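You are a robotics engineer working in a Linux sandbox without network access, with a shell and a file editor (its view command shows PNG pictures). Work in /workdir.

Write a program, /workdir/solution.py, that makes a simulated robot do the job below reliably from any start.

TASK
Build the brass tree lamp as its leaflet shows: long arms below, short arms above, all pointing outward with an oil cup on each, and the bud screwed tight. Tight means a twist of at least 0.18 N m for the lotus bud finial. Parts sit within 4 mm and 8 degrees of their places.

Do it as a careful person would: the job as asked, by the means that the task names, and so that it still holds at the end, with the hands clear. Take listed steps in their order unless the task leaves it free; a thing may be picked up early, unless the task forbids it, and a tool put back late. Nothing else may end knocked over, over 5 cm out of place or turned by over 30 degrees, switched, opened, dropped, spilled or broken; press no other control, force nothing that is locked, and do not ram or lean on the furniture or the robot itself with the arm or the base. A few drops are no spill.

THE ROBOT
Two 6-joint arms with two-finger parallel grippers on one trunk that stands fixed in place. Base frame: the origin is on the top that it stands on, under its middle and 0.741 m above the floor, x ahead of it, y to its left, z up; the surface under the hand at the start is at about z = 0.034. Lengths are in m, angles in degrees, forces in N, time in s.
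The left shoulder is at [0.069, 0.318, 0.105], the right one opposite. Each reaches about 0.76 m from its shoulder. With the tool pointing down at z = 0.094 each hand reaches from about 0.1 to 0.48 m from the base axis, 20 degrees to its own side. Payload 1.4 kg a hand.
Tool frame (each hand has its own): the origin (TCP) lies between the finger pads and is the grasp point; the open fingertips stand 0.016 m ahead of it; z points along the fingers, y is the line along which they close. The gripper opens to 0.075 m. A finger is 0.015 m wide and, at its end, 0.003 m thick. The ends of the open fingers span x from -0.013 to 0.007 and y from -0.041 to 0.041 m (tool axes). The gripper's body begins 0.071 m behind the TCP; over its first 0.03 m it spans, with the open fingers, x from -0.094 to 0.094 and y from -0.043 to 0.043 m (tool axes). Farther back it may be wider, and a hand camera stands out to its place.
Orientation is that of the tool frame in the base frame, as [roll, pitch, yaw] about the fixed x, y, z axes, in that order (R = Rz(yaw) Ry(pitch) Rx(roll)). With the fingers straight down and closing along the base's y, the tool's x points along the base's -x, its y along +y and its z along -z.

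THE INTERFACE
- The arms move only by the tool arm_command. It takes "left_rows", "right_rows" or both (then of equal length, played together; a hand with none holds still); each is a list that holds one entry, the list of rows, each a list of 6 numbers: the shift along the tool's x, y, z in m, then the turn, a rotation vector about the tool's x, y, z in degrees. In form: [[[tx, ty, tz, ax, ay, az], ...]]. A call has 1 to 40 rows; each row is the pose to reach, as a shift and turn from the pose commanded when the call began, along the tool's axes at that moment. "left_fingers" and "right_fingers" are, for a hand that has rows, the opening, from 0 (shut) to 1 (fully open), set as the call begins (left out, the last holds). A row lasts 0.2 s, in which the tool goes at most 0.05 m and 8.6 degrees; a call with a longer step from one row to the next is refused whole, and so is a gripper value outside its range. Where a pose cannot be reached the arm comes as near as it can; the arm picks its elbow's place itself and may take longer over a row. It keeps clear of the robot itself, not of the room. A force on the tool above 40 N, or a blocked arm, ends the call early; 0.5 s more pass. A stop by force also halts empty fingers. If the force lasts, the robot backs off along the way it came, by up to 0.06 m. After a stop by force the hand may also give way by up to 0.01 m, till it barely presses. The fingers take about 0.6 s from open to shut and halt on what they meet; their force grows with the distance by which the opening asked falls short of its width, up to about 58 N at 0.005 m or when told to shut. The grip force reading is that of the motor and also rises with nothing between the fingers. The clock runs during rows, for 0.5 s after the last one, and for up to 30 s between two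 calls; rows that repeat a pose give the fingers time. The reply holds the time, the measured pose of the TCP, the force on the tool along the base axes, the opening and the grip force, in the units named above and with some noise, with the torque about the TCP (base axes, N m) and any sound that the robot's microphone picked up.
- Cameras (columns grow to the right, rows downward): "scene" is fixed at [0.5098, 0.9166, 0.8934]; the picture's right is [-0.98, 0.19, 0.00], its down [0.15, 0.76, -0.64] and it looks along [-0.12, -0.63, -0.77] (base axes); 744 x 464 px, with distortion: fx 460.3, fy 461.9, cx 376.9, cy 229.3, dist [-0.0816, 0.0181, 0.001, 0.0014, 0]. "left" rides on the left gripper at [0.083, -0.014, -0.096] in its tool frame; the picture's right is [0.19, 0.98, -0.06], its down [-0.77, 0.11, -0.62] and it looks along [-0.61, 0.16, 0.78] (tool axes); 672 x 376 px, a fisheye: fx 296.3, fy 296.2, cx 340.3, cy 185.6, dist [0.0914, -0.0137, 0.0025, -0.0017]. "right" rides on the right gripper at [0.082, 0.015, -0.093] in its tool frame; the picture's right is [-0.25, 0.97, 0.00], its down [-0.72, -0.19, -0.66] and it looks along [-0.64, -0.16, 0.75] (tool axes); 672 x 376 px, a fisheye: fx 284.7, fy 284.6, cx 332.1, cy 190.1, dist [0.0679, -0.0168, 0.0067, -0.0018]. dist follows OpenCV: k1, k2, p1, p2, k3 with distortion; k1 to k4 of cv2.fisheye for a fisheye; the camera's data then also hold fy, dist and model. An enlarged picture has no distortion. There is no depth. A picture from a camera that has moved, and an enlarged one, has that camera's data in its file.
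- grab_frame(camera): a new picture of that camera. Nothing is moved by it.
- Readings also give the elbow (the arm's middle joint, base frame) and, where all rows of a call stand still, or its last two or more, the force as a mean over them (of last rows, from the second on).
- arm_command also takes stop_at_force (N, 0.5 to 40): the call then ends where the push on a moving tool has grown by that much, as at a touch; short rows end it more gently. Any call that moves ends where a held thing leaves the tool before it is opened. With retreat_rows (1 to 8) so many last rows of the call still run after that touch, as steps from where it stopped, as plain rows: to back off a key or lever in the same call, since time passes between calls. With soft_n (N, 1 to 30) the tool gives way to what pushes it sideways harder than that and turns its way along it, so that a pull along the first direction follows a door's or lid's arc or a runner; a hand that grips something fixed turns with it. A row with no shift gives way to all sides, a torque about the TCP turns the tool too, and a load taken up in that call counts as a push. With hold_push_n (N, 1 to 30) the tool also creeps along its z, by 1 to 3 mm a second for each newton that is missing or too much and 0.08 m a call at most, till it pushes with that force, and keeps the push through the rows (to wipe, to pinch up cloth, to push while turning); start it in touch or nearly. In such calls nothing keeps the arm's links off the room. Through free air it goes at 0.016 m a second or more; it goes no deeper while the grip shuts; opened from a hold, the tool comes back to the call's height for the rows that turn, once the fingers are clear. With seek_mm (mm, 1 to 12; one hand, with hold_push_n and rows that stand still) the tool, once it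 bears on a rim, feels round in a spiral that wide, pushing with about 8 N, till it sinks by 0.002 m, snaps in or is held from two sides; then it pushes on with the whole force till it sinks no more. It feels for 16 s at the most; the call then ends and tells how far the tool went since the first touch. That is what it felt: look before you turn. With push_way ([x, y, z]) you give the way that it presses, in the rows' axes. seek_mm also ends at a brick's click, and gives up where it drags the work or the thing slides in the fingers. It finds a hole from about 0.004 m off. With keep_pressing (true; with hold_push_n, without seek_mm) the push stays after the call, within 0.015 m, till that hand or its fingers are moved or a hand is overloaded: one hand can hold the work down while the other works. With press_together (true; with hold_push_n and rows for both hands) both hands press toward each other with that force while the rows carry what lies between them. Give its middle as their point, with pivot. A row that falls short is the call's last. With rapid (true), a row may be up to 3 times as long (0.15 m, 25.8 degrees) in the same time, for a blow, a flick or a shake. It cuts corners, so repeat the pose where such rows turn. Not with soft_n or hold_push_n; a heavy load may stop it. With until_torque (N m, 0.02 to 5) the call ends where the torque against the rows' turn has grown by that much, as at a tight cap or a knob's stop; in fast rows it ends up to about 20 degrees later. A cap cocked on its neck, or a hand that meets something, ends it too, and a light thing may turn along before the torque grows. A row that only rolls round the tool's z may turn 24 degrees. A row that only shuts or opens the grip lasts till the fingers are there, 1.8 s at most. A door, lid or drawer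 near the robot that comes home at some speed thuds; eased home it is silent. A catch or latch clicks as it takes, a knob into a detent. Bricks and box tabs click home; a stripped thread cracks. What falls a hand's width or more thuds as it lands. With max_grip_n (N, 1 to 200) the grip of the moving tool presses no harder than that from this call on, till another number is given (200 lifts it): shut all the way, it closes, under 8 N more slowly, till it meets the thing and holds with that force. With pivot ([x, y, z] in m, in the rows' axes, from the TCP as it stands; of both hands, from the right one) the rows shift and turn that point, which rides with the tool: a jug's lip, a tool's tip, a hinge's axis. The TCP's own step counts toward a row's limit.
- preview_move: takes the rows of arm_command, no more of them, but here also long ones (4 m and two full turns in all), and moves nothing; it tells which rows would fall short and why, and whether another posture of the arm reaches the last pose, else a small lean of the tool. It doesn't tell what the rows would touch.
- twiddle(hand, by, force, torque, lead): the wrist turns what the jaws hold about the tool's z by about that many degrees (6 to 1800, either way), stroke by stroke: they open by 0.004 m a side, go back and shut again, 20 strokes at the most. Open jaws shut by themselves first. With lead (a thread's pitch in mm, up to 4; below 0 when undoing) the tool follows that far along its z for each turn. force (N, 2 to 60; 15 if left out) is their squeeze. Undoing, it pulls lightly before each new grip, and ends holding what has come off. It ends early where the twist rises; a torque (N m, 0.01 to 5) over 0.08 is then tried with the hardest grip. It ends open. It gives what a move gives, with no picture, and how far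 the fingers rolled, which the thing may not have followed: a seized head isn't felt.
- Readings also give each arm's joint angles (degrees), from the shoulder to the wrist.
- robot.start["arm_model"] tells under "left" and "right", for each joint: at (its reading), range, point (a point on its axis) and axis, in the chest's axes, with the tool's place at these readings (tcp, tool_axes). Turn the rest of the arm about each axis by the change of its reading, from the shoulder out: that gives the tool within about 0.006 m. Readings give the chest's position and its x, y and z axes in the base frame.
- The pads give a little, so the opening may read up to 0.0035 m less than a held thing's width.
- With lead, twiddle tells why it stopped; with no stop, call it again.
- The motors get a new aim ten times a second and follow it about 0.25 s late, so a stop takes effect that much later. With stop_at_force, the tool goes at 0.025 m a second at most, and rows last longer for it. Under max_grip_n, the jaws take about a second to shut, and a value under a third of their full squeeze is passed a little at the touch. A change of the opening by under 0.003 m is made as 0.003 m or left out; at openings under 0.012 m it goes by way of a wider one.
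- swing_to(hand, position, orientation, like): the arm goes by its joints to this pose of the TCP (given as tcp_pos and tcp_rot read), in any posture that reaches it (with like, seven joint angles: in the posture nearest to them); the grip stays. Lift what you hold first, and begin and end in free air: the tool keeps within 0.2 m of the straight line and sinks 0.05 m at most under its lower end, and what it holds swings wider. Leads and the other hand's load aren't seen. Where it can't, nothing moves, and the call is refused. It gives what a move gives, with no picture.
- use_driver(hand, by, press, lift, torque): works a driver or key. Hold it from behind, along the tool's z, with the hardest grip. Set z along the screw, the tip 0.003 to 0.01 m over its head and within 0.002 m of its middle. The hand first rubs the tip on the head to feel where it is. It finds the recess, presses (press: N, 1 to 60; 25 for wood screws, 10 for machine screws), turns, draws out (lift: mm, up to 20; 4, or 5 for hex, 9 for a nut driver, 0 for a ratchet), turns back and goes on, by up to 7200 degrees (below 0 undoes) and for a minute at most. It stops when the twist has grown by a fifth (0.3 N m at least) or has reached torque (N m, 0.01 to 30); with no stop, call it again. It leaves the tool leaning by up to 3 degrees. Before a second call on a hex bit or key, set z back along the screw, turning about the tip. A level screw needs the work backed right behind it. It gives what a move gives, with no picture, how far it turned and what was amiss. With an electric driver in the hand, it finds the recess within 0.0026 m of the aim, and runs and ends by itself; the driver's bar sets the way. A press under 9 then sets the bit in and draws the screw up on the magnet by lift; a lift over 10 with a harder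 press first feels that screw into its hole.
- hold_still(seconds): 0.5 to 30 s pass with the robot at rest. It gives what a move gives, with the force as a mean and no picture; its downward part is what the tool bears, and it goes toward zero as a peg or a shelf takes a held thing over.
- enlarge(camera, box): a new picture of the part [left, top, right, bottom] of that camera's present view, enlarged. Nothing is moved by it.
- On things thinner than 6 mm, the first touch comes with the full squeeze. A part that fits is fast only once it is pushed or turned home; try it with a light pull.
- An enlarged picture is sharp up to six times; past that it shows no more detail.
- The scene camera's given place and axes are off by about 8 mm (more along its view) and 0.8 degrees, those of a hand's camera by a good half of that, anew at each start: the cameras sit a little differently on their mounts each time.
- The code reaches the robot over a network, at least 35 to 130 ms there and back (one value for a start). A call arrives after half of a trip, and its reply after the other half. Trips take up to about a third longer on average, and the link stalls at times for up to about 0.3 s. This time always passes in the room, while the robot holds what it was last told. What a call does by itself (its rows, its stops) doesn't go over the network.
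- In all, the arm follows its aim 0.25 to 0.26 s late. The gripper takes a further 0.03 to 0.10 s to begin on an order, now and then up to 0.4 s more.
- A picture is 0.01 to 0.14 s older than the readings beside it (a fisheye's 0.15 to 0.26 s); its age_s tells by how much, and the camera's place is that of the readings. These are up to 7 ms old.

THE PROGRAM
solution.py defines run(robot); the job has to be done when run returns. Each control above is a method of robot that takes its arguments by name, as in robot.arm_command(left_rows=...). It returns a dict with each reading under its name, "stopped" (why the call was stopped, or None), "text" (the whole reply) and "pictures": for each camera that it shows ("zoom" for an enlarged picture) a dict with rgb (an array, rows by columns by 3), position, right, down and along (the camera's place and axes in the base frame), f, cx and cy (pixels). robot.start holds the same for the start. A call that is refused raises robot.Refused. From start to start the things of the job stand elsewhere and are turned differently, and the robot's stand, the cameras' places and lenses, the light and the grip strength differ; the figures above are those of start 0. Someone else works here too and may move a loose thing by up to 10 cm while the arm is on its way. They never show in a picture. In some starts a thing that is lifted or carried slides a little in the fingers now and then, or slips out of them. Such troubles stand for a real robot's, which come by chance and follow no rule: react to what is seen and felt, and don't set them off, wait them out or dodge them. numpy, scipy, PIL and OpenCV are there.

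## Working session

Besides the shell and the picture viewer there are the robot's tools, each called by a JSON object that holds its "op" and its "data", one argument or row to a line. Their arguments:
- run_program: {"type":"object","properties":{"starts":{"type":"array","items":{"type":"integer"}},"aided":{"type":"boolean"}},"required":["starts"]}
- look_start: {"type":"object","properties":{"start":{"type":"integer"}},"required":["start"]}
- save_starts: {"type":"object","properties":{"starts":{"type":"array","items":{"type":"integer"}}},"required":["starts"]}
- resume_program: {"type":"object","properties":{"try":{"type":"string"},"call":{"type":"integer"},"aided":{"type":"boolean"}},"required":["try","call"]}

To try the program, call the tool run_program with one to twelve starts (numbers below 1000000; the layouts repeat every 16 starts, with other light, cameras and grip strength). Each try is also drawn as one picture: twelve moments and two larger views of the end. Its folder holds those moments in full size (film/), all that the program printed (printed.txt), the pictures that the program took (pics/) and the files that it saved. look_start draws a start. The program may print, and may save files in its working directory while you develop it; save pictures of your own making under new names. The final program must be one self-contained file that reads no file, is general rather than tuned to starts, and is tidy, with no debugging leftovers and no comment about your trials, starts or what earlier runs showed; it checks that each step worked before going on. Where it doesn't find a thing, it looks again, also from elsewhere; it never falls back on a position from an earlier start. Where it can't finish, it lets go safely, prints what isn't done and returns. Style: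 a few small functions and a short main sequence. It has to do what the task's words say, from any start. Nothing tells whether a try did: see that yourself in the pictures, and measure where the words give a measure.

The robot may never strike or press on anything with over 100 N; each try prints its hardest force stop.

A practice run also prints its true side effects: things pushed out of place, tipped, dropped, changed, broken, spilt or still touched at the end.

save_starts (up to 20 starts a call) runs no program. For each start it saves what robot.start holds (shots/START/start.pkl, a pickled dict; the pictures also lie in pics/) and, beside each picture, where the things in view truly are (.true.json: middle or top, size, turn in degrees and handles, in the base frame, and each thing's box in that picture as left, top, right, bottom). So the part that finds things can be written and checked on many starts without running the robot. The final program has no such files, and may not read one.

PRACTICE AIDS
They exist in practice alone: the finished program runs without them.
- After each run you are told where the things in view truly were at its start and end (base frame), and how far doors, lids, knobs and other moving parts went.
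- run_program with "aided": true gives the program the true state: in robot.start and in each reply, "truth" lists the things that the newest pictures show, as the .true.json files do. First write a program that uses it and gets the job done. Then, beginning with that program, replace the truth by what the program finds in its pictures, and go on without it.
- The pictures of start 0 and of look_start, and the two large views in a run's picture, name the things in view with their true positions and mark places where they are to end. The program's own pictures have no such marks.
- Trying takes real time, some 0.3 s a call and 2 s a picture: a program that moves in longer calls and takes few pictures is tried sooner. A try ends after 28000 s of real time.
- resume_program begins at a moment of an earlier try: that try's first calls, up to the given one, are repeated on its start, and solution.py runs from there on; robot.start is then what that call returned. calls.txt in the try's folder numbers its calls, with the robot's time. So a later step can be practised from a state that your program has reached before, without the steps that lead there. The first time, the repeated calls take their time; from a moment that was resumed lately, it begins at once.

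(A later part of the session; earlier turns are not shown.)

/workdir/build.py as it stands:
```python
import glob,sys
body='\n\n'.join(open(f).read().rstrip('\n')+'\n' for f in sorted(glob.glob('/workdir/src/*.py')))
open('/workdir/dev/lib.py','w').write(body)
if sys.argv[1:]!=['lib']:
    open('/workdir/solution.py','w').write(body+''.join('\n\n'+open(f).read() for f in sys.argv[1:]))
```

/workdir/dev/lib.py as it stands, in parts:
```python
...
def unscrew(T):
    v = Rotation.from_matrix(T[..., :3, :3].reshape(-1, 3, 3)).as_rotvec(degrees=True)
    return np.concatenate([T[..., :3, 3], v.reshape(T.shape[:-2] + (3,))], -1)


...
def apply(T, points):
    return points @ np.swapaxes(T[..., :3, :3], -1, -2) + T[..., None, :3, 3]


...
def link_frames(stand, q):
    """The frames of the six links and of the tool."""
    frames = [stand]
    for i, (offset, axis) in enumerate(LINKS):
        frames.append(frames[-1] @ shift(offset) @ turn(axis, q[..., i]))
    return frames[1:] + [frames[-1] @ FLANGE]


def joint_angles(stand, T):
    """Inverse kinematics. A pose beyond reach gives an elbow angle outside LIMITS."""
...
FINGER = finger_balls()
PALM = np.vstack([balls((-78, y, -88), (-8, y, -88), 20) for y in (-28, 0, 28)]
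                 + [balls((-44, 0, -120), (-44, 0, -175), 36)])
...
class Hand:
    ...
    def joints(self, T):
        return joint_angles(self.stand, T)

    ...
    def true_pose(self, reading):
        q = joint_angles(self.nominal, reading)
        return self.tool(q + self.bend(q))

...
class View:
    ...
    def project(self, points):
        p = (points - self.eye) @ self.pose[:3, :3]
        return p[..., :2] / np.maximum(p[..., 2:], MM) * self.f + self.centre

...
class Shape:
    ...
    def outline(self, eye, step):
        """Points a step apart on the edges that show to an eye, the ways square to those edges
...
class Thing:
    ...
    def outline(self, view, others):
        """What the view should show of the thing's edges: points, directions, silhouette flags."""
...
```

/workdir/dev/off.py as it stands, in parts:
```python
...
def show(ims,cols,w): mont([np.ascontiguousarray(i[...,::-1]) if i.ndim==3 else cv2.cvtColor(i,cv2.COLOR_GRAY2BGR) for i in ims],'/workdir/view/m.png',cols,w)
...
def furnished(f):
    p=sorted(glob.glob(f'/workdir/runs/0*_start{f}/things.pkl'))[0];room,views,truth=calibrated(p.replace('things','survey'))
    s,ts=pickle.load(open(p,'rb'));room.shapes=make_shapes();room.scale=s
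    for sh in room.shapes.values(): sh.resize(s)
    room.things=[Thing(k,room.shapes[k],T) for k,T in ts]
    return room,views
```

```bash
cd /workdir && cat src/58_find.py src/60_room.py src/70_survey.py dev/off.py dev/main_survey.py
```

```text
# ---------------------------------------------------------------- finding things on the table

# How each kind may rest: its tilts about its x and then the level y, and its height over the table.
RESTS = {"foot": [(0, 0, 0)],
         "large cross": [(0, 0, 0), (90, 45, 0)], "small cross": [(0, 0, 0), (90, 45, 0)],
         "long arm": [(88, -4, 0), (-88, -4, 0), (0, 0, MM)],
         "short arm": [(88, -6, 0), (-88, -6, 0), (0, 0, MM)],
         "cup": [(0, 0, 0), (72, 0, 0), (180, 0, 0)],
         "spacer": [(0, 0, 0), (81, 0, 0)], "bud": [(82, 0, 0), (0, 0, 0), (112, 0, 0)],
         "large block": [(0, 0, 0), (90, 0, 0)], "small block": [(0, 0, 0), (90, 0, 0)]}
VOXEL = np.array([2, 2, 4]) * MM


class Volume:
    """A grid over the table that holds how brassy each place looks, averaged over the views."""

    def __init__(self, room, views, low, high):
        self.corner = np.r_[low[:2], room.height + VOXEL[2] / 2]
        size = np.ceil((high - low)[:2] / VOXEL[:2]).astype(int)
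        sums = np.zeros((24, *size, 2), np.float32)
        for view in views:
            rays = (grid(*map(np.arange, view.rgb.shape[:2]))[..., ::-1] - view.centre) / view.f
            steep = -(rays @ view.pose[2, :2] + view.pose[2, 2]) / np.sqrt(1 + (rays**2).sum(2))
            weight = ((steep - 0.25).clip(0)**2 * (view.filled & ~view.fingers)
                      * np.where(view.colours == OTHER, 0.3, 1))
            image = np.float32(np.dstack([weight * np.array([0, 0, 0.55, 1])[view.colours], weight]))
            for k, layer in enumerate(sums):
                layer += view.plan_view(image, self.corner + k * VOXEL * Z, VOXEL[0], size)
        self.value = np.moveaxis(sums[..., 0] / (sums[..., 1] + 0.02), 0, 2).copy()

    def steps(self, offsets):
        """How far apart in the flattened grid places are that differ by the offsets."""
        return np.rint(offsets / VOXEL).astype(int) @ self.value.strides // self.value.itemsize

    def at(self, points):
        return self.value.take(self.steps(points - self.corner), mode="clip")

    def matches(self, shape, rest, spots):
        """Poses of a shape, resting so with a middle point on each spot and turned as fits best
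        there, and by how much the inside of each is brassier than its surroundings."""
        inside = apply(rest, shape.skin)
        inside = inside[inside[:, 2] < 0.09]
        around = RNG.choice(inside, 1500) + np.c_[unit(RNG.normal(size=(1500, 2))), np.zeros(1500)] * 7 * MM
        around = around[cKDTree(inside).query(around)[0] > 4.5 * MM]
        around = around[~shape.hides(apply(inv(rest), around), inv(rest)[:3, 2])][:70]
        middle = inside[norm(inside - inside.mean(0), axis=1).argmin()]
        spots = spots[self.at(spots + middle * Z) > 0.35]
        turns = turn(Z, np.arange(0, 360, 9)) @ shift(-middle * [1, 1, 0])
        pattern = apply(turns, np.vstack([RNG.choice(inside, len(around)), around])) - VOXEL * Z / 2
        origins = self.steps(spots + VOXEL * Z / 2 - self.corner)
        signs = np.repeat(np.float32([1, -1]), len(around)) / len(around)
        scores = np.array([signs @ self.value.take(p[:, None] + origins, mode="clip") for p in self.steps(pattern)])
        return shift(spots) @ turns[scores.argmax(0)] @ rest, scores.max(0)


def level(thing, slide, spin, lift, tilt):
    """The moves by which a thing may be off: along and about the level and the upright axes."""
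    centre = shift(thing.shape.skin.mean(0))
    centre[:3, :3] = thing.pose[:3, :3].T
    moves = np.diag([slide, slide, lift, tilt, tilt, spin])
    return unscrew(centre @ screw(moves / 100) @ inv(centre)) * 100


def best_views(thing, views, count):
    """The views that show the thing best, from different sides."""
    points = thing.skin[::len(thing.skin) // 30]
    rays = np.array([view.eye for view in views]) - points.mean(0)
    worth = [np.mean(v.shows(points) & (v.pixel(v.colours, v.project(points)) != OTHER)) for v in views]
    worth, chosen = np.power(worth, 4) / norm(rays, axis=1)**2, []
    while len(chosen) < count and worth.max() > 0.2:
        chosen.append(views[worth.argmax()])
        worth *= norm(unit(rays) - unit(rays[worth.argmax()]), axis=1).clip(0, 0.6) / 0.6
    return chosen


def overlaps(thing, others):
    points = thing.skin[::len(thing.skin) // 80]
    near = [other.skin[::4] for other in others if norm((other.pose - thing.pose)[:3, 3]) < 0.25]
    return bool(near) and np.mean(cdist(points, np.vstack(near)).min(1) < 4 * MM) > 0.2


def find(room, views, volume, kinds):
    """Those of the kinds that the views show, apart from the things that the room has already."""
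    spots = volume.corner + np.argwhere(volume.value.max(2, keepdims=True) > 0.3) * VOXEL
    spots = (spots * [1, 1, 0] + room.height * Z)[spots @ room.ahead < room.edge]
    for known in room.things:
        if "block" not in known.kind:
            spots = spots[cKDTree(known.skin[:, :2]).query(spots[:, :2])[0] > 2 * MM]
    guesses, found = [], []
    for kind, (tilt, lean, height) in [(kind, rest) for kind in set(kinds) for rest in RESTS[kind]]:
        shape, rest = room.shapes[kind], turn(Y, lean) @ turn(X, tilt)
        rest[2, 3] = height - apply(rest, shape.skin)[:, 2].min()
        poses, scores = volume.matches(shape, rest, thin(spots, np.ptp(shape.skin) / 35))
        centres = apply(poses, shape.skin.mean(0)[None])[:, 0]
        for _ in range(kinds.count(kind) + 2):
            if len(scores) and scores.max() > 0.1:
                guesses.append((scores.max(), Thing(kind, shape, poses[scores.argmax()])))
                scores[norm(centres - centres[scores.argmax()], axis=1) < 0.025] = 0
    for score, thing in guesses:
        better = sum(s > score for s, other in guesses if other.kind == thing.kind)
        if better < kinds.count(thing.kind) + 3 and not overlaps(thing, room.things):
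            if chosen := best_views(thing, views, 4):
                fit({thing: level(thing, 3 * MM, 5, MM, 2)}, chosen, room.things)
    for _, thing in sorted(guesses, key=lambda guess: -guess[1].quality):
        wanted = kinds.count(thing.kind) > [other.kind for other in found].count(thing.kind)
        if wanted and thing.quality > 0.3 and not overlaps(thing, found):
            found.append(thing)
    find.guesses = guesses
    return found
# ---------------------------------------------------------------- the room, and ways through it

SHELF_TOP, LEAFLET_FOOT, LEAFLET_LEAN, WALL = 0.038, 0.025, np.radians(30), 0.225
TALLEST = 0.21


class Room:
    """What is known of the table, the shelf with the leaflet behind it, the things and the hands."""

    def __init__(self, robot):
        self.robot = robot
        self.hands = [Hand(robot, "left"), Hand(robot, "right")]
        self.height = 0.0
        self.ahead, self.edge = X, np.inf
        self.things = []

    def other(self, hand):
        return self.hands[hand is self.hands[0]]

    def shelf_gap(self, points):
        """Distance to the shelf, to the leaflet's plane and to the wall."""
        past, up = points @ self.ahead - self.edge, points[..., 2] - self.height - SHELF_TOP
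        leaflet = up * np.sin(LEAFLET_LEAN) - (past - LEAFLET_FOOT) * np.cos(LEAFLET_LEAN)
        return np.minimum(np.maximum(-past, np.minimum(up, leaflet)), WALL - past)


class Space:
    """The room as one arm meets it now. Until the things are known it keeps above the tallest."""

    def __init__(self, room, hand):
        self.room, self.hand, other = room, hand, room.other(hand)
        self.floor = room.height + (0 if room.things else TALLEST)
        self.robot = np.vstack([other.body(other.q, other.opening), other.base, POLE])
        self.robot_tree = cKDTree(self.robot[:, :3])

    def gap(self, q):
        """The least distance from the arm to anything else, for each set of joint angles."""
        body = self.hand.body(q, self.hand.opening)
        centres, radii = body[..., :3], body[..., 3]
        far, nearest = self.robot_tree.query(centres, 3)
        gaps = np.minimum((far - self.robot[nearest, 3]).min(-1) - 0.02, self.room.shelf_gap(centres))
        front = np.s_[:, :-len(np.vstack(list(LIMBS.values())))]
        gaps[front] = np.minimum(gaps[front], centres[front][..., 2] - self.floor)
        return np.where(self.hand.slack(q) > 0, (gaps - radii).min(-1), -1)

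    def route(self, goal):
        """Joint angles to pass on the way to the goal: the shortest free way in a random net."""
        ends = np.array([self.hand.q, goal])
        margin = min(0.015, self.gap(ends).min() - MM)

        def free(a, b):
            return self.gap(np.linspace(a, b, int(np.abs(a - b).max() / 2) + 3)).min() > margin

        if free(*ends):
            return [goal]
        raised = ends * [1, 0.5, 0.5, 0.5, 0.5, 1] + [0, -18, -5, 25, 0, 0]
        nodes = np.vstack([raised, *[RNG.normal(q, s, (30, 6)) for q in (*ends, *raised) for s in (8, 25)]])
        nodes = np.vstack([ends, nodes[self.gap(nodes) > margin]])
        lengths = cdist(*[nodes * [1, 1, 1, 0.7, 0.5, 0.3]] * 2) + 20
        checked = set()
        for _ in range(600):
            before, path = dijkstra(lengths, indices=1, return_predecessors=True)[1], [0]
            while before[path[-1]] >= 0:
                path.append(before[path[-1]])
            if len(path) == 1:
                break
            for i, j in zip(path, path[1:]):
                if (i, j) not in checked and not free(nodes[i], nodes[j]):
                    lengths[i, j] = lengths[j, i] = 0
                    break
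                checked.add((i, j))
            else:
                return nodes[path[1:]]
        raise Setback(f"the {self.hand.name} arm finds no free way")


def travel(room, hand, goal):
    hand.anchor()
    for q in Space(room, hand).route(goal):
        if not hand.sweep(q):
            raise Setback(f"the {hand.name} arm was stopped on its way")
# ---------------------------------------------------------------- the first look round

PARKED = np.array([0, -42, 0, 62, 0, 0])


def find_shelf(room):
    """The shelf's front is the longest line where the table meets something yellow."""
    height, width = room.robot.start["pictures"]["scene"]["rgb"].shape[:2]
    view = View(None, room.robot.enlarge(camera="scene", box=[0, 0, width, height])["pictures"]["zoom"])
    image = cv2.GaussianBlur(view.rgb.astype(np.float32), (0, 0), 1)
    points = grid(np.arange(0.2, 0.8, 0.005), np.arange(-0.9, 0.9, 0.01), [0])[:, :, 0]
    lines = []
    for angle in range(-70, 71):
        pixels = view.project(apply(turn(Z, angle), points)).astype(np.float32)
        red, green, blue = cv2.split(cv2.blur(cv2.remap(image, pixels, None, cv2.INTER_LINEAR), (1, 5)))
        step = np.clip((red - blue)[6:] - (red - blue)[:-6], 0, 40) * (red > 1.1 * green)[:-6]
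        lines.append((step.sum(1).max(), angle, points[step.sum(1).argmax(), 0, 0]))
    _, angle, room.edge = max(lines)
    room.ahead = turn(Z, angle)[:3, 0]


def table_cells(room):
    cells = grid(np.arange(-0.1, 0.95, 0.04), np.arange(-0.8, 0.8, 0.04), [room.height]).reshape(-1, 3)
    past = cells @ room.ahead - room.edge
    reach = cdist(cells, [hand.stand[:3, 3] for hand in room.hands]).min(1)
    return cells[(past < 0.02) & (past > -0.6) & (reach < 0.82)]


def scan(room, hand, cells, seen, count):
    """Pictures of the table from unlike postures, chosen for the cells that were seen least."""
    q = RNG.uniform([-100, -55, -65, 0, -70, -112], [100, 65, 60, 84, 70, 112], (60000, 6))
    cameras = hand.tool(q) @ hand.mount
    q = q[(cameras[:, 2, 2] < -0.3) & (np.abs(cameras[:, 2, 3] - 0.34) < 0.07)][:4000]
    q = q[Space(room, hand).gap(q) > 0.02]
    cameras = hand.tool(q) @ hand.mount
    x, y, z = np.moveaxis(apply(inv(cameras), cells), -1, 0)
    distance = np.sqrt(x * x + y * y + z * z)
    cover = (cameras[:, 2, 3:] / distance - 0.5).clip(0, 0.3) / 0.3
    cover *= (y > -0.7 * z) & (y < 0.1 * z) & (np.abs(x) < 1.3 * z)
    goals, views = [], []
    for _ in range(count):
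        best = (cover @ 0.5**seen * cdist(q, [hand.q, *goals]).min(1).clip(0, 60)).argmax()
        goals.append(q[best])
        seen += cover[best]
    while goals:
        travel(room, hand, goals.pop(np.abs(goals - hand.q).sum(1).argmin()))
        views.append(hand.look_round())
    travel(room, hand, PARKED)
    return views


def survey(room):
    for hand in room.hands:
        hand.anchor()
        hand.sweep(hand.q + [0, -12, -12, 10, 0, 0])
        hand.sweep([hand.q[0], *PARKED[1:]])
    cells = table_cells(room)
    seen = np.zeros(len(cells))
    return [view for hand in room.hands for view in scan(room, hand, cells, seen, 13)]
import sys,pickle,time,glob
sys.path[:0]=['/workdir/dev','/workdir']
import lib
from lib import *
from mont import mont
np.set_printoptions(precision=2,suppress=True,linewidth=200)
class Fake: pass
def _rs(self,k): self.__dict__.update(self.sized(k).__dict__)
Shape.resize=_rs
def load_survey(path):
    start,pics,ahead,edge,truth=pickle.load(open(path,'rb'))
    r=Fake();r.start=start;room=Room(r);room.ahead,room.edge=ahead,edge
    hands={h.name:h for h in room.hands};views=[]
    for n,p,o in pics:
        hands[n].opening=o;views.append(View(hands[n],p))
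    for h in room.hands: learn_colours(h,[v for v in views if v.hand is h][:13])
    return room,views,start.get('truth')
def show(ims,cols,w): mont([np.ascontiguousarray(i[...,::-1]) if i.ndim==3 else cv2.cvtColor(i,cv2.COLOR_GRAY2BGR) for i in ims],'/workdir/view/m.png',cols,w)
def load_close(d='/workdir/runs/012_start12/'):
    room,views,truth=load_survey(d+'survey.pkl');h,poses,errs=pickle.load(open(d+'poses.pkl','rb'));room.height=h
    for hd,e in zip(room.hands,errs): hd.set_errors(e)
    for v,p in zip(views,poses): v.pose=p
    zs=[]
    for i,t,p in pickle.load(open(d+'zooms.pkl','rb')):
        v=View(views[i].hand,p);v.pose=views[i].pose;v.truth=t;v.station=i;zs.append(v)
    return room,views,zs,truth
def upright(v,size=660,gain=1.0):
    u=v.project(v.eye+v.pose[:3,:3]@np.r_[(np.array(v.rgb.shape[1::-1])/2-v.centre)/v.f,1]*0.2+np.array([[0,0,0],[0,0,.001]]));d=u[1]-u[0]
    M=cv2.getRotationMatrix2D((336,336),np.degrees(np.arctan2(d[0],-d[1])),size/672)
    return (255*(cv2.warpAffine(v.rgb,M,(672,672),flags=cv2.INTER_CUBIC)/255.)**gain).astype(np.uint8)
def ortho(v,T,xr,yr,px=8,s=0.967,gain=0.7,gridstep=5):
    xs=np.arange(xr[0],xr[1],1/px);ys=np.arange(yr[1],yr[0],-1/px)
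    P=np.stack([*np.meshgrid(xs,ys),np.zeros((len(ys),len(xs)))],-1)*MM*s
    im=cv2.remap(v.rgb,v.project(P@T[:3,:3].T+T[:3,3]).astype(np.float32),None,cv2.INTER_LINEAR)
    im=(255*(im/255.)**gain).astype(np.uint8);o=im.copy()
    for x in range(-200,200,gridstep):
        c=int(round((x-xr[0])*px));cv2.line(o,(c,0),(c,9999),(0,255,255) if x%10==0 else (255,255,255),1)
        c2=int(round((yr[1]-x)*px));cv2.line(o,(0,c2),(9999,c2),(0,255,255) if x%10==0 else (255,255,255),1)
    im=cv2.addWeighted(im,.75,o,.25,0)
    for x in range(-200,200,10):
        cv2.putText(im,str(x),(int((x-xr[0])*px)+2,12),0,.42,(0,255,255),1);cv2.putText(im,str(x),(1,int((yr[1]-x)*px)-2),0,.42,(0,255,255),1)
    return im
def facing(v,p):
    d=unit((v.eye-p)*[1,1,0]);T=shift(p);T[:3,:3]=np.c_[np.cross(Z,d),Z,d];return T
_ee=lib.edge_equations
def ee(thing,view,pose,*a):
    view.fitted=pose;return _ee(thing,view,pose,*a)
lib.edge_equations=ee
def overlay(v,things,others=(),crop=True,size=400,gain=0.75):
    P=[];C=[]
    for t in things:
        o=t.outline(v,[*others,*things])
        if not len(o[0]): continue
        fp=getattr(v,'fitted',v.pose);good=_ee(t,v,fp,o,1)[2];P.append(v.project(apply(v.pose@inv(fp)@t.pose,o[0])));C.append(good)
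    im=(255*(v.rgb/255.)**gain).astype(np.uint8)
    if not P: return cv2.resize(im,(size,size))
    P=np.vstack(P);C=np.concatenate(C);c=(P.min(0)+P.max(0))/2;half=np.ptp(P,axis=0).max()*.6+8
    if not crop: c=np.array(im.shape[1::-1])/2;half=c.max()
    k=size/2/half;M=np.array([[k,0,size/2-k*c[0]],[0,k,size/2-k*c[1]]]);im=cv2.warpAffine(im,M,(size,size),flags=cv2.INTER_CUBIC)
    for p,g in zip(P*k+M[:,2],C): cv2.circle(im,(int(p[0]*16),int(p[1]*16)),12,(0,255,0) if g else (255,0,0),-1,cv2.LINE_AA,4)
    return im

def calibrated(path):
    import os
    room,views,truth=load_survey(path);c=path.replace('survey.pkl','poses.pkl')
    if not os.path.exists(c):
        h=calibrate(room.hands,views);pickle.dump((h,[v.pose for v in views],[hd.errors for hd in room.hands]),open(c,'wb'))
    room.height,poses,errs=pickle.load(open(c,'rb'))
    for hd,e in zip(room.hands,errs): hd.set_errors(e)
    for v,p in zip(views,poses): v.pose=p
    return room,views,truth
def mosaic(room,views,step=.002):
    acc=0;W=0;n=(int(1.05/step),int(1.5/step));G=grid(np.arange(n[0])*step-.1,np.arange(n[1])*step-.7,[0])[:,:,0]
    for v in views:
        im=v.plan_view(np.dstack([v.rgb,(~v.fingers&(v.rgb.max(2)>0))]).astype(np.float32),[-.1,-.7,room.height+.01],step,n)
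        w=(im[...,3]>.99)*(unit(v.eye-G)[...,2])**20;acc=acc+im[...,:3]*w[...,None];W=W+w
    im=(acc/(W[...,None]+1e-12)).astype(np.uint8)
    im[np.abs(G@room.ahead-room.edge)<step/2]=(0,255,255)
    for t in room.things:
        u=((t.skin[::25,:2]-[-.1,-.7])/step+.5).astype(int).clip(0,np.array(n)-1)
        if 'block' in t.kind or t.kind=='foot': cv2.polylines(im,[cv2.convexHull(u[:,::-1].astype(np.int32))],True,(0,255,0))
        else: im[u[:,0],u[:,1]]={'cup':(0,0,255),'long arm':(0,255,0),'short arm':(0,255,255),'large cross':(255,0,0),'small cross':(255,0,255)}.get(t.kind,(255,255,255))
    return im
def furnished(f):
    p=sorted(glob.glob(f'/workdir/runs/0*_start{f}/things.pkl'))[0];room,views,truth=calibrated(p.replace('things','survey'))
    s,ts=pickle.load(open(p,'rb'));room.shapes=make_shapes();room.scale=s
    for sh in room.shapes.values(): sh.resize(s)
    room.things=[Thing(k,room.shapes[k],T) for k,T in ts]
    return room,views
import time,pickle
def dump(room,views,name):
    pickle.dump((room.robot.start,[(v.hand.name,v.picture,v.opening) for v in views],room.ahead,room.edge,list(TRUTH.values())),open(name,'wb'))
_init=View.__init__
def init(self,hand,picture): _init(self,hand,picture);self.picture=picture
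View.__init__=init
TRUTH={}
_enl=Hand.enlarge
def enl(self,box):
    r=self.robot.enlarge(camera=self.name, box=[int(v) for v in box])
    for t in r.get('truth',[]): TRUTH[t['name'],tuple(np.round(t['centre'],2))]=t
    return r['pictures']['zoom']
Hand.enlarge=enl
def run(robot):
    np.set_printoptions(precision=2,suppress=True,linewidth=200)
    t0=time.time();room=Room(robot);find_shelf(room)
    try: views=survey(room)
    except Setback:
        print([h.reply['text'] for h in room.hands]);raise
    dump(room,views,'survey.pkl')
    print('time',time.time()-t0,time.process_time(),len(TRUTH))
```

View /workdir/start0/pics/000_scene.png

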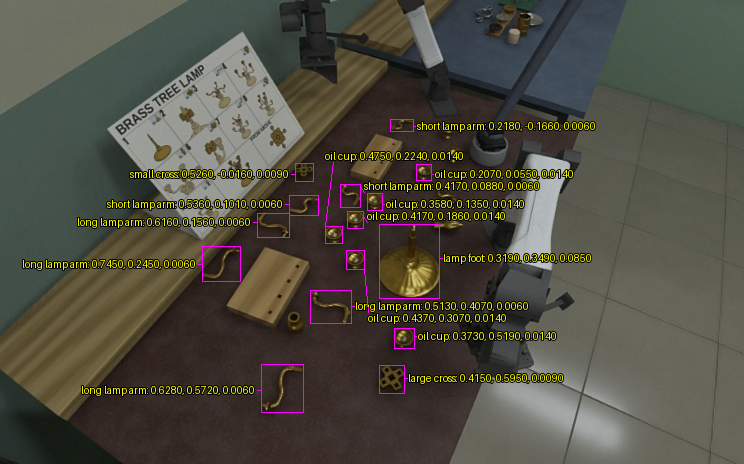

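```bash
cd /workdir && cat dev/t_all.py dev/t_find.py mont.py; ls runs; ls runs/013_start16 runs/013_start16/pics | head -30; python3 -c "
import json;d=json.load(open('shots/0/pics/000_scene.true.json'));print(d if not isinstance(d,list) else d[:4])" | cut -c1-1500
```

```text
from off import *
for f in sys.argv[1:]:
    p=glob.glob(f'../runs/01[13]_start{f}/survey.pkl')[0]
    room,views,truth=calibrated(p);room.shapes=make_shapes()
    s=truth[0]['size'][2]/.184
    for sh in room.shapes.values(): sh.resize(s)
    vol=Volume(room,views,np.array([-.1,-.75]),np.array([.95,.8]))
    for kinds in (['foot'],['large block','small block'],['large cross','small cross','spacer','bud']+4*['long arm','short arm','cup','cup']):
        room.things+=find(room,views,vol,kinds)
    print(f,round(s,3),len(room.things),' '.join(f'{t.kind[:2]}{t.quality:.2f}' for t in room.things if t.quality<.55))
    pickle.dump((s,[(t.kind,t.pose) for t in room.things]),open(p.replace('survey','things'),'wb'))
from off import *
ims=[]
for f in sys.argv[1:]:
    room,views,truth=calibrated(glob.glob(f'../runs/01[13]_start{f}/survey.pkl')[0]);room.shapes=make_shapes()
    s=truth[0]['size'][2]/.184
    for sh in room.shapes.values(): sh.resize(s)
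    t=time.time();vol=Volume(room,views,np.array([-.1,-.75]),np.array([.95,.8]));print('vol',time.time()-t)
    room.edge+=.02
    for kinds in (['foot'],['large block','small block'],['large cross','small cross','spacer','bud']+4*['long arm','short arm','cup','cup']):
        t=time.time();fd=find(room,views,vol,kinds);room.things+=fd;print(len(fd),len(kinds),time.time()-t)
        for k in set(kinds): print('  ',k,' '.join(f'{"*" if th in fd else ""}{sc:.2f}/{th.quality:.2f}' for sc,th in sorted(find.guesses,key=lambda g:-g[0]) if th.kind==k and th.quality))
    ims.append(mosaic(room,views,.0015))
ims.append((vol.value[:,:,2]*255).astype(np.uint8))
show(ims,2,950)
import sys,cv2,numpy as np
def mont(files,out,cols=2,w=700,h=None,label=True):
    ims=[cv2.imread(f) if isinstance(f,str) else f for f in files]
    h=h or int(max(w*i.shape[0]/i.shape[1] for i in ims))
    t=[]
    for f,i in zip(files,ims):
        s=min(w/i.shape[1],h/i.shape[0]); j=cv2.resize(i,None,fx=s,fy=s,interpolation=cv2.INTER_AREA if s<1 else cv2.INTER_CUBIC)[:h,:w]
        c=np.zeros((h,w,3),np.uint8); c[:j.shape[0],:j.shape[1]]=j
        if label and isinstance(f,str): cv2.putText(c,f.split('/')[-1][:-4],(3,14),0,0.5,(0,255,255),1)
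        t.append(c)
    while len(t)%cols: t.append(np.zeros((h,w,3),np.uint8))
    cv2.imwrite(out,np.vstack([np.hstack(t[k:k+cols]) for k in range(0,len(t),cols)]))
if __name__=='__main__':
    mont(sys.argv[3:],'/workdir/view/m.png',int(sys.argv[1]),int(sys.argv[2]))
002_start3
003_start0
004_start10
005_start12
006_start12
006_start4
006_start9
007_start28
011_start12
011_start6
012_start12
013_start16
013_start17
013_start18
013_start19
013_start20
013_start21
013_start23
runs/013_start16:
calls.txt
film.png
poses.pkl
printed.txt
solution.py
survey.pkl
things.pkl
{'time_s': 0.0, 'things': [{'name': 'lamp foot', 'centre': [0.319, 0.349, 0.085], 'size': [0.141, 0.141, 0.172], 'yaw': 19.0, 'tilt': 0, 'foot_top_z': [-0.001, 0.171], 'box': [379, 224, 439, 298]}, {'name': 'large cross', 'centre': [0.415, 0.595, 0.009], 'size': [0.051, 0.051, 0.021], 'yaw': 20.0, 'tilt': 0, 'foot_top_z': [-0.001, 0.019], 'box': [379, 365, 404, 393]}, {'name': 'long lamp arm', 'centre': [0.628, 0.572, 0.006], 'size': [0.097, 0.02, 0.057], 'yaw': 69.0, 'tilt': 86, 'foot_top_z': [-0.007, 0.02], 'box': [261, 364, 303, 412]}, {'name': 'oil cup', 'centre': [0.475, 0.224, 0.014], 'size': [0.039, 0.037, 0.03], 'yaw': -151.0, 'tilt': 0, 'foot_top_z': [-0.001, 0.029], 'box': [325, 226, 342, 243]}, {'name': 'long lamp arm', 'centre': [0.616, 0.156, 0.006], 'size': [0.097, 0.02, 0.057], 'yaw': 148.0, 'tilt': 86, 'foot_top_z': [-0.007, 0.02], 'box': [257, 213, 289, 237]}, {'name': 'oil cup', 'centre': [0.417, 0.186, 0.014], 'size': [0.039, 0.037, 0.03], 'yaw': -111.0, 'tilt': 0, 'foot_top_z': [-0.001, 0.029], 'box': [347, 211, 363, 228]}, {'name': 'long lamp arm', 'centre': [0.745, 0.245, 0.006], 'size': [0.097, 0.02, 0.057], 'yaw': -116.0, 'tilt': 86, 'foot_top_z': [-0.007, 0.02], 'box': [202, 246, 240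, 281]}, {'name': 'oil cup', 'centre': [0.373, 0.519, 0.014], 'size': [0.039, 0.037, 0.03], 'yaw': -30.0, 'tilt': 0, 'foot_top_z': [-0.001, 0.029], 'box': [394, 328, 414, 348]}, {'name': 'long lamp arm', 'centre': [0.513, 0.407, 0.006], 'size': [0.097, 0.02, 0.057], 'yaw':ls: cannot access 'runs/013_start16/pics': No such file or directory
```

```bash
cd /workdir/dev && python3 ../build.py lib && cat > /tmp/a.py <<'E'
from off import *
room,views=furnished(16)
for i in (10,11,12):
    v=views[i];print(i,unscrew(inv(v.hand.true_pose(v.reading)@v.hand.mount)@v.pose)*[1e3,1e3,1e3,1,1,1],v.hand.joints(v.tool))
v=views[11];im=v.rgb.copy()
for t in room.things:
    for p in v.project(apply(t.pose,t.outline(v,[])[0])): cv2.circle(im,(int(p[0]),int(p[1])),1,(0,255,0),-1)
show([im],1,1400);print(len(FINGER),len(PALM))
E
PYTHONPATH=. python3 /tmp/a.py; grep -n "" ../runs/013_start16/calls.txt | sed -n 58,72p | cut -c1-200
```

```text
58:58 56.5 s enlarge
59:59 56.7 s enlarge
60:60 58.5 s arm_command
61:61 62.8 s arm_command
62:62 62.9 s enlarge
63:63 63.0 s enlarge
64:64 63.1 s enlarge
65:65 67.8 s arm_command
66:66 69.0 s arm_command
67:67 70.2 s swing_to
68:68 74.1 s arm_command
69:69 74.2 s enlarge
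70:70 74.3 s enlarge
71:71 74.4 s enlarge
72:72 77.0 s arm_commandTraceback (most recent call last):
  File "/tmp/a.py", line 1, in <module>
    from off import *
  File "/workdir/dev/off.py", line 3, in <module>
    import lib
  File "/workdir/dev/lib.py", line 6, in <module>
    import cv2
ModuleNotFoundError: No module named 'cv2'
```

View /workdir/view/m.png

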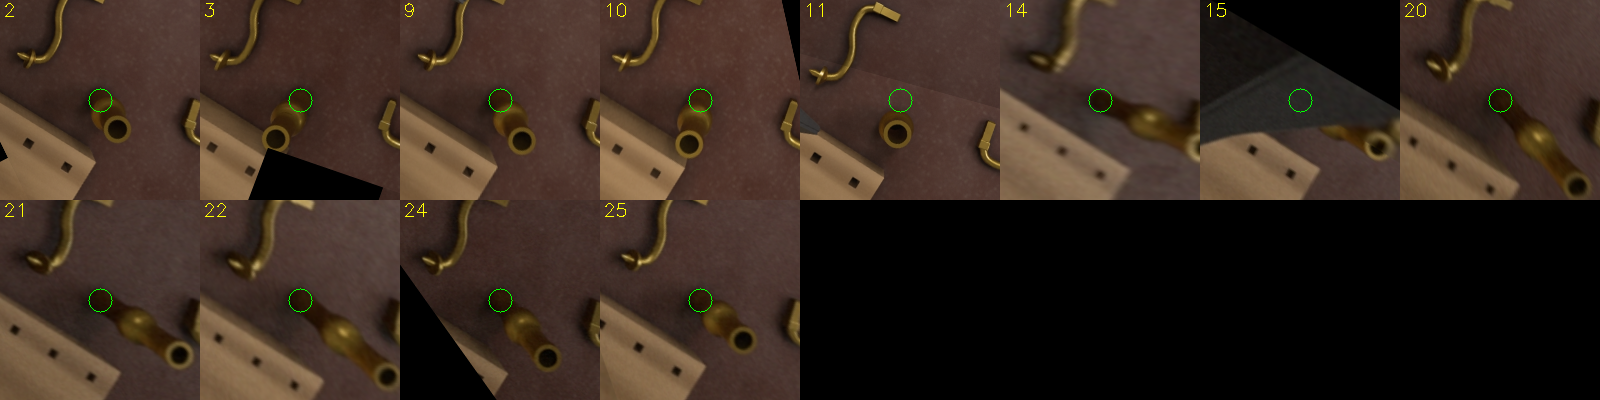

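```bash
cd /workdir/dev && cp /tmp/a.py a.py && python3 a.py
```

```text
10 [-0.35 -0.1  -0.58  0.03 -0.05  0.03] [ 18.4    4.27 -25.76  88.11   1.82  99.51]
11 [ 0. -0. -0.  0.  0.  0.] [ -1.62  43.3  -67.46  86.32  24.36 102.04]
12 [-0.63 -0.29  0.05 -0.01 -0.23  0.07] [-96.74  16.41 -28.62  61.04  14.17  92.33]
64 15
```

View /workdir/view/m.png

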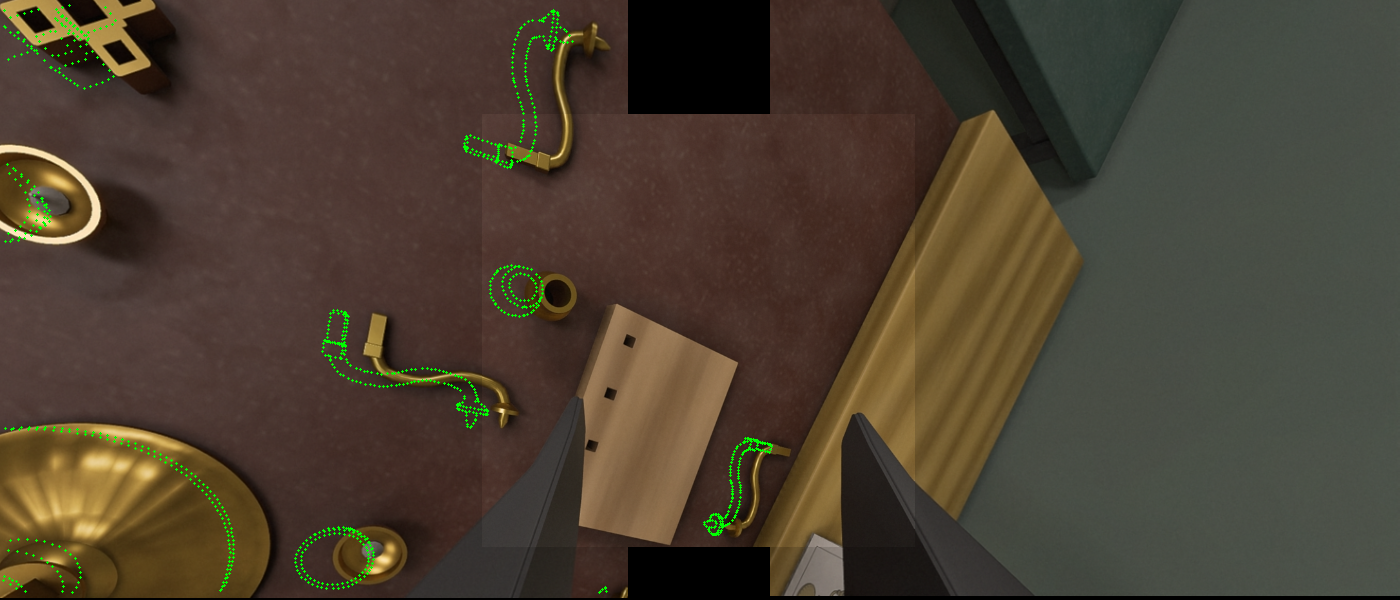

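```bash
cd /workdir/dev && cat > a.py <<'E'
from off import *
for f in (6,12,16,17,19,20,21,23):
    room,views=furnished(f)
    for i,v in enumerate(views):
        r=unscrew(inv(v.hand.true_pose(v.reading)@v.hand.mount)@v.pose)*[1e3,1e3,1e3,1,1,1]
        q=joint_angles(v.hand.nominal,v.reading)
        if norm(r)<0.02 or norm(r[:3])>2 or q[2]<-61: print(f,i,r,q, np.round(unscrew(inv(link_frames(v.hand.nominal,q)[-1])@v.reading),3).any())
E
python3 a.py; sed -n 50,60p ../runs/013_start16/calls.txt; python3 -c "
import pickle;s=pickle.load(open('/workdir/shots/0/start.pkl','rb'))
for j in s['arm_model']['left']['joints'] if 'joints' in s['arm_model']['left'] else [s['arm_model']['left']]: print(j)"
```

```text
6 14 [-0.  0.  0. -0. -0.  0.] [  30.23   30.74  -32.91   33.64   11.25 -111.01] False
6 17 [ 0.    0.01  0.   -0.    0.    0.  ] [-99.09 -30.43  11.61  82.5  -22.23 -84.31] False
6 19 [ 0.  0. -0.  0.  0.  0.] [-88.19  -3.81 -18.16  75.56  -2.31  80.38] False
6 23 [-0.02  0.39 -0.93 -0.01  0.07 -0.05] [ 44.53  41.39 -61.53  75.83  23.76 111.27] False
16 11 [ 0. -0. -0.  0.  0.  0.] [ -3.01  42.24 -67.97  80.99  26.6  103.57] False
16 16 [ 0. -0. -0.  0.  0. -0.] [-51.78 -37.75  19.34  78.13 -46.06 -76.11] False
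19 22 [0. 0. 0. 0. 0. 0.] [ -57.9   -32.59   17.84   71.12  -33.38 -111.55] False
21 3 [-0. -0.  0.  0. -0.  0.] [-86.44 -39.87  22.59  66.17  41.56  94.86] False
21 6 [-0.  0. -0. -0. -0.  0.] [   4.25   38.66  -55.93   63.85  -20.13 -102.47] False
21 9 [-0.  0.  0. -0. -0.  0.] [-83.04 -35.62  16.54  77.44 -20.87 -86.78] False
23 12 [ 0.  0.  0. -0.  0. -0.] [-93.42  19.78 -25.27  34.91  -2.49 105.06] False
23 15 [-0.01  0.   -0.   -0.   -0.   -0.  ] [-74.82 -46.68  15.72  79.92   0.12  97.48] False
23 16 [-0.  0.  0. -0. -0.  0.] [-92.04   8.27 -25.36  79.09 -14.72  94.97] False
23 19 [-0.18 -0.1  -0.57  0.05  0.05 -0.07] [ 44.69  41.42 -62.16  76.32  23.53 111.54] False
23 20 [ 0.34  0.26 -0.12  0.    0.11 -0.02] [ 51.82  57.21 -63.21   6.89 -12.72 106.61] False
23 21 [-0.45  0.36  0.29 -0.14  0.   -0.03] [  62.31   45.05  -67.86   71.55  -26.63 -105.91] False
23 24 [ 0. -0. -0.  0.  0. -0.] [-98.56 -30.4   11.68  82.76 -22.49 -84.01] False
50 51.4 s enlarge
51 51.5 s enlarge
52 53.9 s arm_command
53 54.0 s enlarge
54 54.2 s enlarge
55 54.3 s enlarge
56 56.3 s arm_command
57 56.4 s enlarge
58 56.5 s enlarge
59 56.7 s enlarge
60 58.5 s arm_command
{'at': [-62.11, 21.18, 0.0, 84.97, 73.9, 90.58, -61.89], 'range': [[-148.0, 173.0], [-88.0, 118.0], [0.0, 0.0], [2.0, 175.0], [-88.0, 88.0], [2.0, 178.0], [-118.0, 118.0]], 'point': [[0.06, 0.3, -0.0409], [0.0694, 0.3177, 0.0], [0.0694, 0.3177, 0.0], [0.114, 0.402, 0.2462], [0.2319, 0.6247, 0.2357], [0.2503, 0.6596, 0.1617], [0.2315, 0.6248, 0.1264]], 'axis': [[0.0, 0.0, -1.0], [-0.8838, 0.4678, 0.0], [0.0, 0.0, 0.0], [-0.8838, 0.4678, 0.0], [-0.8838, 0.4678, 0.0], [0.4678, 0.8838, -0.0008], [0.0094, -0.004, 0.9999]], 'slides': [False, False, False, False, False, False, False], 'tcp': [0.1863, 0.6252, -0.0042], 'tool_axes':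 [[-1.0, -0.0038, 0.0093], [-0.0038, 1.0, 0.0041], [-0.0094, 0.004, -0.9999]]}
```

```bash
cd /workdir/dev && cat > a.py <<'E'
from off import *
ims=[]
for f,ii in ((6,(14,23)),(21,(6,)),(23,(21,))):
  room,views=furnished(f)
  for i in ii:
    v=views[i];im=v.rgb.copy()
    for t in room.things:
        for p in v.project(apply(t.pose,t.outline(v,[])[0])): cv2.circle(im,(int(p[0]),int(p[1])),1,(0,255,0),-1)
    ims.append(im)
show(ims,2,800)
E
python3 a.py
```

```text
(no output)
```

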